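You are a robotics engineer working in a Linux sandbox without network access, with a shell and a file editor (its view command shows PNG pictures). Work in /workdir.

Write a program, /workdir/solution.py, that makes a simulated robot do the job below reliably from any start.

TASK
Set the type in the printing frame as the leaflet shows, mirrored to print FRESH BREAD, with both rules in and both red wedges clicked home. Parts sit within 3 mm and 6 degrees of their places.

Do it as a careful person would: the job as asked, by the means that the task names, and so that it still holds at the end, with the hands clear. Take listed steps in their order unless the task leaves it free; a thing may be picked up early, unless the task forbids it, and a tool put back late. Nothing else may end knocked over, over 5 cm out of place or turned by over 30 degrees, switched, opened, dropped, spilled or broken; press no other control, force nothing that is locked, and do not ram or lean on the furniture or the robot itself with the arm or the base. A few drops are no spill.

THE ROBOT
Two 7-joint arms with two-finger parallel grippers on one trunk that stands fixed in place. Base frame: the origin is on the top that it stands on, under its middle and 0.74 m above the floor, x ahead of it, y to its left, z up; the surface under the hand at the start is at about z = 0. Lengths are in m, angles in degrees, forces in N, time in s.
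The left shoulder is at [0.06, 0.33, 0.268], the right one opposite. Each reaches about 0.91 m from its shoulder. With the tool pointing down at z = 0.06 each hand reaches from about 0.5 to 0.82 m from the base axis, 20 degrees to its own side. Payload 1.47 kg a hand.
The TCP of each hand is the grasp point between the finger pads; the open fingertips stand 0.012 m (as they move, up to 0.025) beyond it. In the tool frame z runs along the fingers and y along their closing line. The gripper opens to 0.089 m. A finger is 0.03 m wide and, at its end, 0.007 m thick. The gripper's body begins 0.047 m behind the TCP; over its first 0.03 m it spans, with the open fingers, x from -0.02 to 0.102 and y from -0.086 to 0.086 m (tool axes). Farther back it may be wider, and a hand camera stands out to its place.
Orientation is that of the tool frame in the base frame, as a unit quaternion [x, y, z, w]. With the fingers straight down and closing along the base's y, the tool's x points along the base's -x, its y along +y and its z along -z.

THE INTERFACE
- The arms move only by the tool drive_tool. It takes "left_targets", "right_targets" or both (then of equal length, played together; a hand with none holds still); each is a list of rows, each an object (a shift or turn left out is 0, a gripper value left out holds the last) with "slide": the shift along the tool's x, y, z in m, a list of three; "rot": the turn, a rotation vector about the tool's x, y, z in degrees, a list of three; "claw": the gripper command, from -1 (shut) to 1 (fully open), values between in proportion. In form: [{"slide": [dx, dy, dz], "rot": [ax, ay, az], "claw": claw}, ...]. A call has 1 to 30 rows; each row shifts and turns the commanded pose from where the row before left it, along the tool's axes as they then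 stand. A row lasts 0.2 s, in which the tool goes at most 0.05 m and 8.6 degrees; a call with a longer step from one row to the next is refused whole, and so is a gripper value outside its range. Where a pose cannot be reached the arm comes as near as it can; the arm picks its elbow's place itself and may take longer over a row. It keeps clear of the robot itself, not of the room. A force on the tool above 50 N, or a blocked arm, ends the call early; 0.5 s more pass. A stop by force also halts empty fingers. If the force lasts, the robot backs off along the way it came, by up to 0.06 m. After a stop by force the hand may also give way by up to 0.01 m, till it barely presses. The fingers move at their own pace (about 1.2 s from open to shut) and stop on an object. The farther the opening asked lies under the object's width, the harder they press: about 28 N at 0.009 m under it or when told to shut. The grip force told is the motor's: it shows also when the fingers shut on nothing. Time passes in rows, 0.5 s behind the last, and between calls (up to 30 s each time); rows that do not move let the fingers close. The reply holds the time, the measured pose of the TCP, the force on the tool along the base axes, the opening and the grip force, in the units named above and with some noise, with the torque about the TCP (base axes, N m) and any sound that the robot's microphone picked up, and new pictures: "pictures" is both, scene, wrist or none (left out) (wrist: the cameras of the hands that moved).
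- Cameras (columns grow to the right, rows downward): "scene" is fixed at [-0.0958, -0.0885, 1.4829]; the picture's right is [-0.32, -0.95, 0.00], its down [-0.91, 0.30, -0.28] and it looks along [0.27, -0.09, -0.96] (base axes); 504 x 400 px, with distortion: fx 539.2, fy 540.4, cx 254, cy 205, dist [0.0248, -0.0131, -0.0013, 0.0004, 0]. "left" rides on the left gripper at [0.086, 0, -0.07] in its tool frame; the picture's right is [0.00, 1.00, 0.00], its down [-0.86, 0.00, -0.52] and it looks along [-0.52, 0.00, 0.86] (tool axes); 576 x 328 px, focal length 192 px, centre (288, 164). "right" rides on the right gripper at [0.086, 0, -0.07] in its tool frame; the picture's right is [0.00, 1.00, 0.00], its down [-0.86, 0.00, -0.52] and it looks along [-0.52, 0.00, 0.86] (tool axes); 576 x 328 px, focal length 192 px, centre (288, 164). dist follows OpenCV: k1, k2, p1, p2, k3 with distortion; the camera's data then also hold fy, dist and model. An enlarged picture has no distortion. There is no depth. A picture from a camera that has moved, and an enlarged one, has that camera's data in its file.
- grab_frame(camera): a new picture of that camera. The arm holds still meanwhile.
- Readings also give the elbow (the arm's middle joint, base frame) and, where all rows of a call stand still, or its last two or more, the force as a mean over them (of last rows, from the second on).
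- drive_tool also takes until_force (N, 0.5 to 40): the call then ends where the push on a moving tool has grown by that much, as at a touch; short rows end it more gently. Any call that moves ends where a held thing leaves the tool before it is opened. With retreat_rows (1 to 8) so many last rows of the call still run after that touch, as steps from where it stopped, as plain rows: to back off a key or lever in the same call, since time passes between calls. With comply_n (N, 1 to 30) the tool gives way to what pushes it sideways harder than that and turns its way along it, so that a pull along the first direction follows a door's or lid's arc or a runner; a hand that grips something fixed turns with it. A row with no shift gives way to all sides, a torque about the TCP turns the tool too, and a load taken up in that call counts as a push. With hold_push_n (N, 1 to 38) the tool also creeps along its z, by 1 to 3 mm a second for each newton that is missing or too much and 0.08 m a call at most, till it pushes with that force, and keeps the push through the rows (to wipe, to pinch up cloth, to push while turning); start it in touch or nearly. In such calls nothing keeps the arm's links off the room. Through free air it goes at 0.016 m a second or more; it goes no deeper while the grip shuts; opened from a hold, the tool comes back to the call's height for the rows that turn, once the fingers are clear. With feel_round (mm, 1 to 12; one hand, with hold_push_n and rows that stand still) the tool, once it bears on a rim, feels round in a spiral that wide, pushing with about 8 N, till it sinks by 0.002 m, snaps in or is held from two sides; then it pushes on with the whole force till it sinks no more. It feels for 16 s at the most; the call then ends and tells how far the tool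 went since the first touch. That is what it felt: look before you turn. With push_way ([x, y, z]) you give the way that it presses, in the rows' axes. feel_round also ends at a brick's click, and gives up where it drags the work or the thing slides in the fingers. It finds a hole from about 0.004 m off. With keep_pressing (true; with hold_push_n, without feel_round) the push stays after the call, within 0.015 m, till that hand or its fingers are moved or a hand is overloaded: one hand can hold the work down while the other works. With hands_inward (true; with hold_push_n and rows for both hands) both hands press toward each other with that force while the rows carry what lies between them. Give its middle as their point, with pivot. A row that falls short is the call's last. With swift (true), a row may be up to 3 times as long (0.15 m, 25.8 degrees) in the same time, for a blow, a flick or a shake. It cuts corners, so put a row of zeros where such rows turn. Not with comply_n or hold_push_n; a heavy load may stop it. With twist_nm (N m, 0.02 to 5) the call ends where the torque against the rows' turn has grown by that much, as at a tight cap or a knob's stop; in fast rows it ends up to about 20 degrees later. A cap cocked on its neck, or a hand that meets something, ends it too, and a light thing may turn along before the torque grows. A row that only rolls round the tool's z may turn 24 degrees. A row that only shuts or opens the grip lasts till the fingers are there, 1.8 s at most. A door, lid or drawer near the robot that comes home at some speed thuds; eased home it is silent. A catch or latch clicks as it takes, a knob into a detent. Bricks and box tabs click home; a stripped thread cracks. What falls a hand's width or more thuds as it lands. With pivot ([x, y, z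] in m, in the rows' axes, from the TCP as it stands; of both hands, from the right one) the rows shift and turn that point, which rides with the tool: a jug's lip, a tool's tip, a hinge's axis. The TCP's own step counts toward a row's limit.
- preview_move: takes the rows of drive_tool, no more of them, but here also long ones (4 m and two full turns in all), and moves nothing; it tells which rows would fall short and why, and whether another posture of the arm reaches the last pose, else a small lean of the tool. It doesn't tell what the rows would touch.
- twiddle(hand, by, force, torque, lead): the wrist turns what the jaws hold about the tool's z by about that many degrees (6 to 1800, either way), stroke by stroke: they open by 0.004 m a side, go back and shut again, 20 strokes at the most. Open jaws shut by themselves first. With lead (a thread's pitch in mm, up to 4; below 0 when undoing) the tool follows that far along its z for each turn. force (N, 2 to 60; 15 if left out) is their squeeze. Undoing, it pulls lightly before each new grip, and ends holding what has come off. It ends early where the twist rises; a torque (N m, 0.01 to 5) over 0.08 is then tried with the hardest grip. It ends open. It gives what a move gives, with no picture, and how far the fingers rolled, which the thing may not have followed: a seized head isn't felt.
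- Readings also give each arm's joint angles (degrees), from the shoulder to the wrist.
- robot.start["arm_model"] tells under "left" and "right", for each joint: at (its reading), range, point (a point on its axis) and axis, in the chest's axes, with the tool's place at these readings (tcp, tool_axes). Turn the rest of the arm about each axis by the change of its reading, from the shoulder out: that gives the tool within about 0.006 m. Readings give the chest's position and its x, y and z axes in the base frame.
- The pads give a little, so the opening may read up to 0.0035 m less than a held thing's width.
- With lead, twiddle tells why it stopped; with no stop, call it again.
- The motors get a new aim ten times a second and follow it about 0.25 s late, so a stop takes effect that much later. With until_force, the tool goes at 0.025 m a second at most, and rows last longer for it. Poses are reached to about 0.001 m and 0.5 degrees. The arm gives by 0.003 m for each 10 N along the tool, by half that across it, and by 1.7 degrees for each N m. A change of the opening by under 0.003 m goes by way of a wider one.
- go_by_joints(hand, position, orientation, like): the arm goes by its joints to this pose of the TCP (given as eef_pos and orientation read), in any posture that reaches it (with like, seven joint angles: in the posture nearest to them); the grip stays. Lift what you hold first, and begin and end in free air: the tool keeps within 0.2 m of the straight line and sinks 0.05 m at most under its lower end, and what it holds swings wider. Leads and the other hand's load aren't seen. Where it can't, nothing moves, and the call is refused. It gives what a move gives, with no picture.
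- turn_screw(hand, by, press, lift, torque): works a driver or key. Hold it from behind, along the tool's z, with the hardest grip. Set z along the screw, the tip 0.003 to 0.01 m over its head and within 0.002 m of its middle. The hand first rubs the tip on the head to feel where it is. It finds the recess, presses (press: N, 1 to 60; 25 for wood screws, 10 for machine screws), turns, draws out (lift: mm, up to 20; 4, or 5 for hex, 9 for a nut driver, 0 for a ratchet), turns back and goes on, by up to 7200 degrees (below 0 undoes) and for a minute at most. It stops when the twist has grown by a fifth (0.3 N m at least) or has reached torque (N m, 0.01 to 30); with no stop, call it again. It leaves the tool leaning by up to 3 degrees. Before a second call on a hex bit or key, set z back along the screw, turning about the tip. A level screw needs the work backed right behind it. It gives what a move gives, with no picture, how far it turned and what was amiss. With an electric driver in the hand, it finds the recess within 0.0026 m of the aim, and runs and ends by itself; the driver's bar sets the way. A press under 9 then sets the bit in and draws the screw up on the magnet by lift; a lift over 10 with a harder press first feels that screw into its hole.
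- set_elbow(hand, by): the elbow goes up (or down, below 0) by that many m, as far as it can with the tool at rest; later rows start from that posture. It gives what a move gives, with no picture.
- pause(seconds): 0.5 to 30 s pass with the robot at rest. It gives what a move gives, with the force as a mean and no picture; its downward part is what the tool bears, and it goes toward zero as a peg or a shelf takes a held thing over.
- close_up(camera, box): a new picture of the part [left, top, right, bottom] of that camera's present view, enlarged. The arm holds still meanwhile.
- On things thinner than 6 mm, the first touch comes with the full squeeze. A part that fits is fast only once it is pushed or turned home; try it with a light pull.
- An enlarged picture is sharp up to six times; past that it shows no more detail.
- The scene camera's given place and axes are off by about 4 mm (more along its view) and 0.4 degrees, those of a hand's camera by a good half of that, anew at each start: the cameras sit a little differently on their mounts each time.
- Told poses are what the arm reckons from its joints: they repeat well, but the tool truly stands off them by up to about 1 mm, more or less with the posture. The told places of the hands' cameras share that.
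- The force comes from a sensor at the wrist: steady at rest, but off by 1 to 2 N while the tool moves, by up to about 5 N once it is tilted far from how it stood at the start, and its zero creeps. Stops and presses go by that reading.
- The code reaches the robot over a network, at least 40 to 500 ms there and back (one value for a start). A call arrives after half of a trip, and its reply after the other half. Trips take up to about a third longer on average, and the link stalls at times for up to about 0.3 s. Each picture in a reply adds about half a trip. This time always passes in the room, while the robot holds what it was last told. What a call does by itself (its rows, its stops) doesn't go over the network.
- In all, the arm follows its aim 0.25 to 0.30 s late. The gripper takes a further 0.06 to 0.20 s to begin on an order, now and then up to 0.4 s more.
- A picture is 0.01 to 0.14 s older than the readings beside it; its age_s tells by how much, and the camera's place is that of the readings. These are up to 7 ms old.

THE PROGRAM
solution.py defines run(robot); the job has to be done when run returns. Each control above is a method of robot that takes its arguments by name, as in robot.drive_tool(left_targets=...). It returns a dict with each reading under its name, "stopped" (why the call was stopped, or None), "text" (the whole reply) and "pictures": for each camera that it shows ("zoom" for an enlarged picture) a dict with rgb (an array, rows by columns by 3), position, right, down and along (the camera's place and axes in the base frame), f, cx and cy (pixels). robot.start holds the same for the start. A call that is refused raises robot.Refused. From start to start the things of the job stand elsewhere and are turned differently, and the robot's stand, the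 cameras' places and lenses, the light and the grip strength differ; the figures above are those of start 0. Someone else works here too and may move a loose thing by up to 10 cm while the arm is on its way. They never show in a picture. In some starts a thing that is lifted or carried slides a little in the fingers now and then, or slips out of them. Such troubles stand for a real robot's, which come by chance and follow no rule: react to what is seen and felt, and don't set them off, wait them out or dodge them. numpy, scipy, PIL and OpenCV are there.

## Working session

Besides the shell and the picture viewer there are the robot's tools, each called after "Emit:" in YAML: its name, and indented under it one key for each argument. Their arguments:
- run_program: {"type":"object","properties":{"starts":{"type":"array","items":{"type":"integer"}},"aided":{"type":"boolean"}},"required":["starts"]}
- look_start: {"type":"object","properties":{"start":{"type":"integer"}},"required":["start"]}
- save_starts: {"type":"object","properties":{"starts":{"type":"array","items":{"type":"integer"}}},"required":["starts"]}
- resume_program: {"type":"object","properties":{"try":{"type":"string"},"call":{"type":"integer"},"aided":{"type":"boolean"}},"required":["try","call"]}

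Start 0 reads:
clock: 0.0
left_eef_pos: [0.3873, -0.0564, 0.2982]
left_orientation: [0.0, 1.0, 0.0, 0.0]
left_contact_force: [0.0, 0.0, 0.0]
left_torque: [0.0, 0.0, 0.0]
left_grip_width: 0.0887
left_gripper_force: 0.0
left_joint angles: [44.3, 5.4, 5.7, 98.9, -0.5, 75.7, -129.8]
left_elbow: [0.113, 0.271, 0.555]
right_eef_pos: [0.0686, -0.7306, 0.3493]
right_orientation: [0.001, 1.0, 0.0, 0.0]
right_contact_force: [0.0, 0.0, 0.0]
right_torque: [0.0, 0.0, 0.0]
right_grip_width: 0.0887
right_gripper_force: 0.0
right_joint angles: [-79.5, -15.1, -7.9, 112.6, -2.1, 82.4, 93.2]
right_elbow: [0.0481, -0.3051, 0.5639]
chest position: [-0.0001, 0.0001, 0.268]
chest axes: [[1.0, 0.0004, 0.0], [-0.0004, 1.0, 0.0], [0.0, 0.0, 1.0]]
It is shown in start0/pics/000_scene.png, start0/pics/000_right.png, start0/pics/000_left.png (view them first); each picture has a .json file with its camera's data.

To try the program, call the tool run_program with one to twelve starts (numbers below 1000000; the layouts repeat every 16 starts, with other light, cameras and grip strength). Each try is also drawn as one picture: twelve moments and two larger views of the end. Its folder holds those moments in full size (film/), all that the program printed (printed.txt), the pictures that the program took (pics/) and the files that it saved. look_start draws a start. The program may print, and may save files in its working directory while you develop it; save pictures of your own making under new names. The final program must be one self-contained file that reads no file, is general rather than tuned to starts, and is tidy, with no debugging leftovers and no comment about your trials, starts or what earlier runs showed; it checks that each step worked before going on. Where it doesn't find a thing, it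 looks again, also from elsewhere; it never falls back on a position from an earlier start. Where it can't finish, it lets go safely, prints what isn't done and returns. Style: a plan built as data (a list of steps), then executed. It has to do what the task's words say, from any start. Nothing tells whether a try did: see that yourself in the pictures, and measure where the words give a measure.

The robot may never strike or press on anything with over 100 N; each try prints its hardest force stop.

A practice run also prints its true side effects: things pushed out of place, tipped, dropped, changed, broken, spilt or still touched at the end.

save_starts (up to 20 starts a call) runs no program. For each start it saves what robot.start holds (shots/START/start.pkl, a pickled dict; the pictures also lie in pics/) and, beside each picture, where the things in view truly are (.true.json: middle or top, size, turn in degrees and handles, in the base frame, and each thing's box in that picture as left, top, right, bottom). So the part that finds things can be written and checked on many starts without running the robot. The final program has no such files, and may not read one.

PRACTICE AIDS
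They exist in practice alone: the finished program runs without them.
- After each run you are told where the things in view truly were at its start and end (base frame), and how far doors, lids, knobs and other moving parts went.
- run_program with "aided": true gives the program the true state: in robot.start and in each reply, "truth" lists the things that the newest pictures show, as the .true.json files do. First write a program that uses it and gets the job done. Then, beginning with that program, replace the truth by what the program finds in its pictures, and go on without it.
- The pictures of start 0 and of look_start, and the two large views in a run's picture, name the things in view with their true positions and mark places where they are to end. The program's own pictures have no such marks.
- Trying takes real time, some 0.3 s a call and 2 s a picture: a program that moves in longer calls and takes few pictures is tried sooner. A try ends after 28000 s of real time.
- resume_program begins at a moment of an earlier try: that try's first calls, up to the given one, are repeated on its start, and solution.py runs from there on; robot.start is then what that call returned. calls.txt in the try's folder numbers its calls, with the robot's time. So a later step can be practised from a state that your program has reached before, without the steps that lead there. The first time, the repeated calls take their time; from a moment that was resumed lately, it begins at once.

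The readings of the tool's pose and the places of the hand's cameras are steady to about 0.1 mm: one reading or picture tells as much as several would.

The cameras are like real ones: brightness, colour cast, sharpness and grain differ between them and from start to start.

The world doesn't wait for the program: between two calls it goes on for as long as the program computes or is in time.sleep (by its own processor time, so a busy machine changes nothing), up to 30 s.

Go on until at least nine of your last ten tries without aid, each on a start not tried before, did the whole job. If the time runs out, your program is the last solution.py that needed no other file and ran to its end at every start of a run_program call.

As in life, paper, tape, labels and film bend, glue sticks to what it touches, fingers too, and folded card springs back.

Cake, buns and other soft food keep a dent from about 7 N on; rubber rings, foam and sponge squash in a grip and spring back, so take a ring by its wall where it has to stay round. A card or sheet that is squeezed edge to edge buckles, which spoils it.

```bash
cd /workdir; ls -laR . | head -50; cat start0/pics/*.json; nproc; free -g; python3 -c "import cv2, scipy, numpy; print(cv2.__version__, scipy.__version__, numpy.__version__)"; pip list 2>/dev/null
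```

```text
.:
total 16
drwxr-xr-x  4 agent agent 4096 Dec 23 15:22 .
drwxr-xr-x 22 root  root  4096 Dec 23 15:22 ..
drwxr-xr-x  2 agent agent 4096 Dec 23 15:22 pics
drwxr-xr-x  3 agent agent 4096 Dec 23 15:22 start0

./pics:
total 8
drwxr-xr-x 2 agent agent 4096 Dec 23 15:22 .
drwxr-xr-x 4 agent agent 4096 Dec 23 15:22 ..

./start0:
total 12
drwxr-xr-x 3 agent agent 4096 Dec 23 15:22 .
drwxr-xr-x 4 agent agent 4096 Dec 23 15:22 ..
drwxr-xr-x 2 agent agent 4096 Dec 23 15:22 pics

./start0/pics:
total 924
drwxr-xr-x 2 agent agent   4096 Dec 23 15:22 .
drwxr-xr-x 3 agent agent   4096 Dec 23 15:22 ..
-rw-r--r-- 1 agent agent    193 Jan  1  1970 000_left.json
-rw-r--r-- 1 agent agent 305757 Jan  1  1970 000_left.png
-rw-r--r-- 1 agent agent    196 Jan  1  1970 000_right.json
-rw-r--r-- 1 agent agent 300973 Jan  1  1970 000_right.png
-rw-r--r-- 1 agent agent    279 Jan  1  1970 000_scene.json
-rw-r--r-- 1 agent agent 312411 Jan  1  1970 000_scene.png
{"position": [0.3014, -0.0569, 0.3688], "right": [-0.0006, 1.0, 0.0011], "down": [0.8561, -0.0, 0.5168], "along": [0.5168, 0.0012, -0.8561], "f": 191.5, "cx": 288.0, "cy": 164.0, "age_s": 0.12}{"position": [-0.0173, -0.7308, 0.419], "right": [0.0019, 1.0, 0.0014], "down": [0.8556, -0.0024, 0.5177], "along": [0.5176, 0.0002, -0.8556], "f": 191.5, "cx": 288.0, "cy": 164.0, "age_s": 0.123}{"position": [-0.0958, -0.0885, 1.4829], "right": [-0.3152, -0.949, 0.0], "down": [-0.9102, 0.3023, -0.2831], "along": [0.2687, -0.0892, -0.9591], "f": 539.2, "cx": 254.0, "cy": 205.0, "fy": 540.4, "dist": [0.0248, -0.0131, -0.0013, 0.0004, 0], "model": "radial", "age_s": 0.105}2
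               total        used        free      shared  buff/cache   available
Mem:               3           0           3           0           0           3
Swap:              0           0           0
4.12.0 1.16.1 2.3.5
```

View /workdir/start0/pics/000_scene.png

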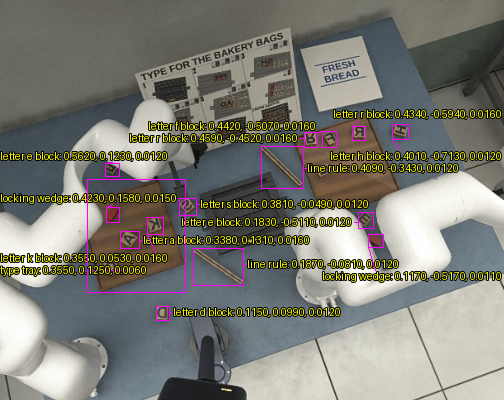

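View /workdir/start0/pics/000_left.png

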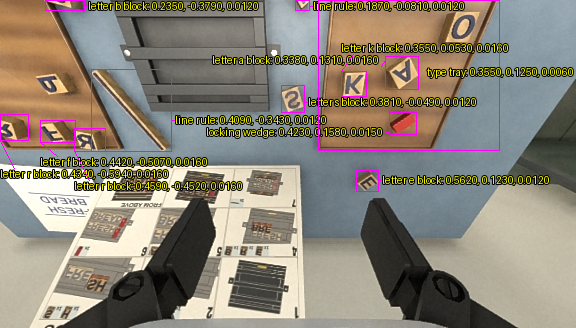

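View /workdir/start0/pics/000_right.png

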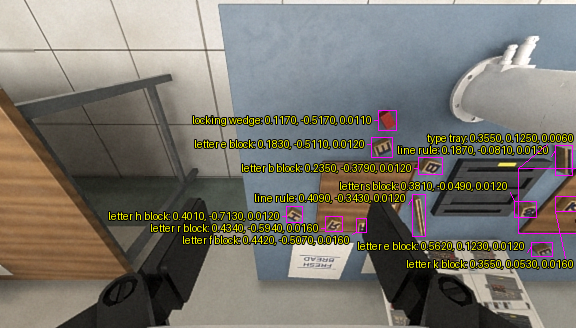

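Emit:
save_starts:
  starts: [0,1,2,3,4,5,6,7,8,9,10,11,12,13,14,15]

```text
shots/0: start.pkl, pics/000_scene.true.json, pics/000_right.true.json, pics/000_left.true.json
shots/1: start.pkl, pics/000_scene.true.json, pics/000_right.true.json, pics/000_left.true.json
shots/2: start.pkl, pics/000_scene.true.json, pics/000_right.true.json, pics/000_left.true.json
shots/3: start.pkl, pics/000_scene.true.json, pics/000_right.true.json, pics/000_left.true.json
shots/4: start.pkl, pics/000_scene.true.json, pics/000_right.true.json, pics/000_left.true.json
shots/5: start.pkl, pics/000_scene.true.json, pics/000_right.true.json, pics/000_left.true.json
shots/6: start.pkl, pics/000_scene.true.json, pics/000_right.true.json, pics/000_left.true.json
shots/7: start.pkl, pics/000_scene.true.json, pics/000_right.true.json, pics/000_left.true.json
shots/8: start.pkl, pics/000_scene.true.json, pics/000_right.true.json, pics/000_left.true.json
shots/9: start.pkl, pics/000_scene.true.json, pics/000_right.true.json, pics/000_left.true.json
shots/10: start.pkl, pics/000_scene.true.json, pics/000_right.true.json, pics/000_left.true.json
shots/11: start.pkl, pics/000_scene.true.json, pics/000_right.true.json, pics/000_left.true.json
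shots/12: start.pkl, pics/000_scene.true.json, pics/000_right.true.json, pics/000_left.true.json
shots/13: start.pkl, pics/000_scene.true.json, pics/000_right.true.json, pics/000_left.true.json
shots/14: start.pkl, pics/000_scene.true.json, pics/000_right.true.json, pics/000_left.true.json
shots/15: start.pkl, pics/000_scene.true.json, pics/000_right.true.json, pics/000_left.true.json
```

Emit:
look_start:
  start: 1

```text
clock: 0.0
left_eef_pos: [0.3923, 0.3559, 0.3311]
left_orientation: [-0.001, 1.0, -0.001, -0.001]
left_contact_force: [0.0, 0.0, 0.0]
left_torque: [0.0, 0.0, 0.0]
left_grip_width: 0.0887
left_gripper_force: 0.0
left_joint angles: [57.8, -43.6, -42.2, 124.8, -27.4, 90.4, -155.6]
left_elbow: [-0.0029, 0.496, 0.5072]
right_eef_pos: [0.3895, -0.044, 0.3046]
right_orientation: [0.0, 1.0, -0.001, 0.001]
right_contact_force: [0.0, 0.0, 0.0]
right_torque: [0.0, 0.0, 0.0]
right_grip_width: 0.0887
right_gripper_force: 0.1
right_joint angles: [36.7, -8.4, 4.0, 113.4, 0.5, 75.0, -139.5]
right_elbow: [0.0651, -0.3221, 0.566]
chest position: [-0.0001, -0.0001, 0.2679]
chest axes: [[1.0, 0.0004, 0.0], [-0.0004, 1.0, 0.0], [0.0, 0.0, 1.0]]
pictures: runs/002_start1/pics/000_scene.png, runs/002_start1/pics/000_right.png, runs/002_start1/pics/000_left.png
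```

```bash
cd /workdir; ls -R shots/0 runs; cat shots/0/pics/000_scene.true.json; echo; python3 -c "
import pickle
d=pickle.load(open('shots/0/start.pkl','rb'))
for k,v in d.items():
    if k=='pictures':
        for c,p in v.items(): print(c,{a:(b if a!='rgb' else b.shape) for a,b in p.items()})
    else: print(k,':',v)
"
```

```text
runs:
002_start1

runs/002_start1:
pics

runs/002_start1/pics:
000_left.json
000_left.png
000_right.json
000_right.png
000_scene.json
000_scene.png

shots/0:
pics
start.pkl

shots/0/pics:
000_left.json
000_left.png
000_left.true.json
000_right.json
000_right.png
000_right.true.json
000_scene.json
000_scene.png
000_scene.true.json
{"time_s": 0.0, "things": [{"name": "letter f block", "centre": [0.442, -0.507, 0.016], "size": [0.026, 0.036, 0.023], "yaw": -84.0, "tilt": 0, "foot_top_z": [0.004, 0.027], "box": [322, 131, 336, 147]}, {"name": "letter r block", "centre": [0.434, -0.594, 0.016], "size": [0.032, 0.036, 0.023], "yaw": -112.0, "tilt": 0, "foot_top_z": [0.004, 0.027], "box": [352, 126, 365, 140]}, {"name": "letter e block", "centre": [0.183, -0.511, 0.012], "size": [0.029, 0.036, 0.023], "yaw": 30.0, "tilt": 0, "foot_top_z": [0.0, 0.023], "box": [358, 212, 373, 228]}, {"name": "letter s block", "centre": [0.381, -0.049, 0.012], "size": [0.03, 0.036, 0.023], "yaw": -71.0, "tilt": 0, "foot_top_z": [0.0, 0.023], "box": [179, 198, 196, 215]}, {"name": "letter h block", "centre": [0.401, -0.713, 0.012], "size": [0.03, 0.036, 0.023], "yaw": 143.0, "tilt": 0, "foot_top_z": [0.0, 0.023], "box": [392, 124, 408, 139]}, {"name": "letter b block", "centre": [0.235, -0.379, 0.012], "size": [0.031, 0.036, 0.023], "yaw": 166.0, "tilt": 0, "foot_top_z": [0.0, 0.023]}, {"name": "letter r block", "centre": [0.459, -0.452, 0.016], "size": [0.032, 0.036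, 0.023], "yaw": 77.0, "tilt": 0, "foot_top_z": [0.004, 0.027], "box": [304, 132, 317, 147]}, {"name": "letter e block", "centre": [0.562, 0.123, 0.012], "size": [0.029, 0.036, 0.023], "yaw": -136.0, "tilt": 0, "foot_top_z": [0.0, 0.023], "box": [105, 163, 119, 176]}, {"name": "letter a block", "centre": [0.338, 0.131, 0.016], "size": [0.033, 0.036, 0.023], "yaw": -49.0, "tilt": 0, "foot_top_z": [0.004, 0.027], "box": [120, 231, 139, 248]}, {"name": "letter d block", "centre": [0.115, 0.099, 0.012], "size": [0.031, 0.036, 0.023], "yaw": -110.0, "tilt": 0, "foot_top_z": [0.0, 0.023], "box": [156, 306, 169, 320]}, {"name": "line rule", "centre": [0.187, -0.081, 0.012], "size": [0.16, 0.012, 0.023], "yaw": 37.0, "tilt": 0, "foot_top_z": [0.0, 0.023], "box": [193, 248, 243, 285]}, {"name": "line rule", "centre": [0.409, -0.343, 0.012], "size": [0.16, 0.012, 0.023], "yaw": 25.0, "tilt": 0, "foot_top_z": [0.0, 0.023], "box": [261, 146, 303, 188]}, {"name": "locking wedge", "centre": [0.117, -0.517, 0.011], "size": [0.02, 0.036, 0.021], "yaw": 129.0, "tilt": 0, "foot_top_z": [0.0, 0.021], "box": [368, 234, 383, 247]}, {"name": "locking wedge", "centre": [0.423, 0.158, 0.015], "size": [0.02, 0.036, 0.021], "yaw": 42.0, "tilt": 0, "foot_top_z": [0.004, 0.025], "box": [106, 207, 119, 222]}, {"name": "letter k block", "centre": [0.355, 0.053, 0.016], "size": [0.032, 0.036, 0.023], "yaw": -88.0, "tilt": 0, "foot_top_z": [0.004, 0.027], "box": [147, 217, 163, 234]}, {"name": "type tray", "centre": [0.355, 0.125, 0.006], "size": [0.24, 0.26, 0.011], "yaw": -90.0, "tilt": 0, "foot_top_z": [0.0, 0.011], "box": [87, 179, 185, 292]}]}
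stopped : None
text : clock: 0.0
left_eef_pos: [0.3873, -0.0564, 0.2982]
left_orientation: [0.0, 1.0, 0.0, 0.0]
left_contact_force: [0.0, 0.0, 0.0]
left_torque: [0.0, 0.0, 0.0]
left_grip_width: 0.0887
left_gripper_force: 0.0
left_joint angles: [44.3, 5.4, 5.7, 98.9, -0.5, 75.7, -129.8]
left_elbow: [0.113, 0.271, 0.555]
right_eef_pos: [0.0686, -0.7306, 0.3493]
right_orientation: [0.001, 1.0, 0.0, 0.0]
right_contact_force: [0.0, 0.0, 0.0]
right_torque: [0.0, 0.0, 0.0]
right_grip_width: 0.0887
right_gripper_force: 0.0
right_joint angles: [-79.5, -15.1, -7.9, 112.6, -2.1, 82.4, 93.2]
right_elbow: [0.0481, -0.3051, 0.5639]
chest position: [-0.0001, 0.0001, 0.268]
chest axes: [[1.0, 0.0004, 0.0], [-0.0004, 1.0, 0.0], [0.0, 0.0, 1.0]]
clock : 0.0
left_eef_pos : [0.3873, -0.0564, 0.2982]
left_orientation : [0.0, 1.0, 0.0, 0.0]
left_contact_force : [0.0, 0.0, 0.0]
left_torque : [0.0, 0.0, 0.0]
left_grip_width : 0.0887
left_gripper_force : 0.0
left_joint angles : [44.3, 5.4, 5.7, 98.9, -0.5, 75.7, -129.8]
left_elbow : [0.113, 0.271, 0.555]
right_eef_pos : [0.0686, -0.7306, 0.3493]
right_orientation : [0.001, 1.0, 0.0, 0.0]
right_contact_force : [0.0, 0.0, 0.0]
right_torque : [0.0, 0.0, 0.0]
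right_grip_width : 0.0887
right_gripper_force : 0.0
right_joint angles : [-79.5, -15.1, -7.9, 112.6, -2.1, 82.4, 93.2]
right_elbow : [0.0481, -0.3051, 0.5639]
chest position : [-0.0001, 0.0001, 0.268]
chest axes : [[1.0, 0.0004, 0.0], [-0.0004, 1.0, 0.0], [0.0, 0.0, 1.0]]
scene {'position': array([-0.0958, -0.0885,  1.4829]), 'right': array([-0.3152, -0.949 ,  0.    ]), 'down': array([-0.9102,  0.3023, -0.2831]), 'along': array([ 0.2687, -0.0892, -0.9591]), 'f': 539.2, 'cx': 254.0, 'cy': 205.0, 'fy': 540.4, 'dist': array([ 0.0248, -0.0131, -0.0013,  0.0004,  0.    ]), 'model': 'radial', 'age_s': 0.105, 'rgb': (400, 504, 3)}
right {'position': array([-0.0173, -0.7308,  0.419 ]), 'right': array([0.0019, 1.    , 0.0014]), 'down': array([ 0.8556, -0.0024,  0.5177]), 'along': array([ 5.176e-01,  2.000e-04, -8.556e-01]), 'f': 191.5, 'cx': 288.0, 'cy': 164.0, 'age_s': 0.123, 'rgb': (328, 576, 3)}
left {'position': array([ 0.3014, -0.0569,  0.3688]), 'right': array([-6.0e-04,  1.0e+00,  1.1e-03]), 'down': array([ 0.8561, -0.    ,  0.5168]), 'along': array([ 0.5168,  0.0012, -0.8561]), 'f': 191.5, 'cx': 288.0, 'cy': 164.0, 'age_s': 0.12, 'rgb': (328, 576, 3)}
arm_model : {'left': {'at': [44.32, 5.42, 5.72, 98.94, -0.54, 75.71, -129.83], 'range': [[-175.0, 175.0], [-116.0, 118.0], [-175.0, 175.0], [-3.0, 181.0], [-175.0, 175.0], [-95.0, 178.0], [-175.0, 175.0]], 'point': [[0.06, 0.33, 0.0], [0.06, 0.33, 0.0], [0.0798, 0.3107, 0.2917], [0.1133, 0.2706, 0.2868], [0.3388, 0.0016, 0.2771], [0.3388, 0.0016, 0.2771], [0.3875, -0.0567, 0.1801]], 'axis': [[0.0, 0.0, -1.0], [0.6987, 0.7154, 0.0], [-0.0675, 0.0659, -0.9955], [0.7662, 0.6426, -0.0094], [-0.6208, 0.7439, 0.2475], [0.7677, 0.6408, -0.0004], [0.0007, -0.0003, 1.0]], 'slides': [False, False, False, False, False, False, False], 'tcp':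 [0.3874, -0.0567, 0.0303], 'tool_axes': [[-1.0, -0.0005, 0.0007], [-0.0005, 1.0, 0.0003], [-0.0007, 0.0003, -1.0]]}, 'right': {'at': [-79.53, -15.13, -7.93, 112.57, -2.05, 82.45, 93.22], 'range': [[-175.0, 175.0], [-116.0, 118.0], [-175.0, 175.0], [-3.0, 181.0], [-175.0, 175.0], [-95.0, 178.0], [-175.0, 175.0]], 'point': [[0.06, -0.33, 0.0], [0.06, -0.33, 0.0], [0.0461, -0.2548, 0.2829], [0.0481, -0.3055, 0.2965], [0.0641, -0.6548, 0.3281], [0.0641, -0.6548, 0.3281], [0.0682, -0.7307, 0.2311]], 'axis': [[0.0, 0.0, 1.0], [0.9833, 0.1818, 0.0], [-0.0474, 0.2567, 0.9653], [0.9981, 0.049, 0.036], [0.0534, -0.9898, -0.1318], [0.9986, 0.0538, 0.0005], [0.0005, 0.0004, -1.0]], 'slides': [False, False, False, False, False, False, False], 'tcp': [0.0683, -0.7306, 0.0813], 'tool_axes': [[-1.0, 0.0025, -0.0005], [0.0025, 1.0, 0.0004], [0.0005, 0.0004, -1.0]]}}
```

```bash
cd /workdir; python3 -c "
import cv2,numpy as np
ims=[cv2.imread(f'shots/{i}/pics/000_scene.png') for i in range(16)]
for k in range(2):
    g=np.vstack([np.hstack(ims[k*8+r*4:k*8+r*4+4]) for r in range(2)])
    cv2.imwrite(f'/tmp/m{k}.png',g)
cv2.imwrite('/tmp/s0.png',cv2.resize(ims[0],None,fx=3,fy=3,interpolation=cv2.INTER_CUBIC))
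"
```

```text
(no output)
```

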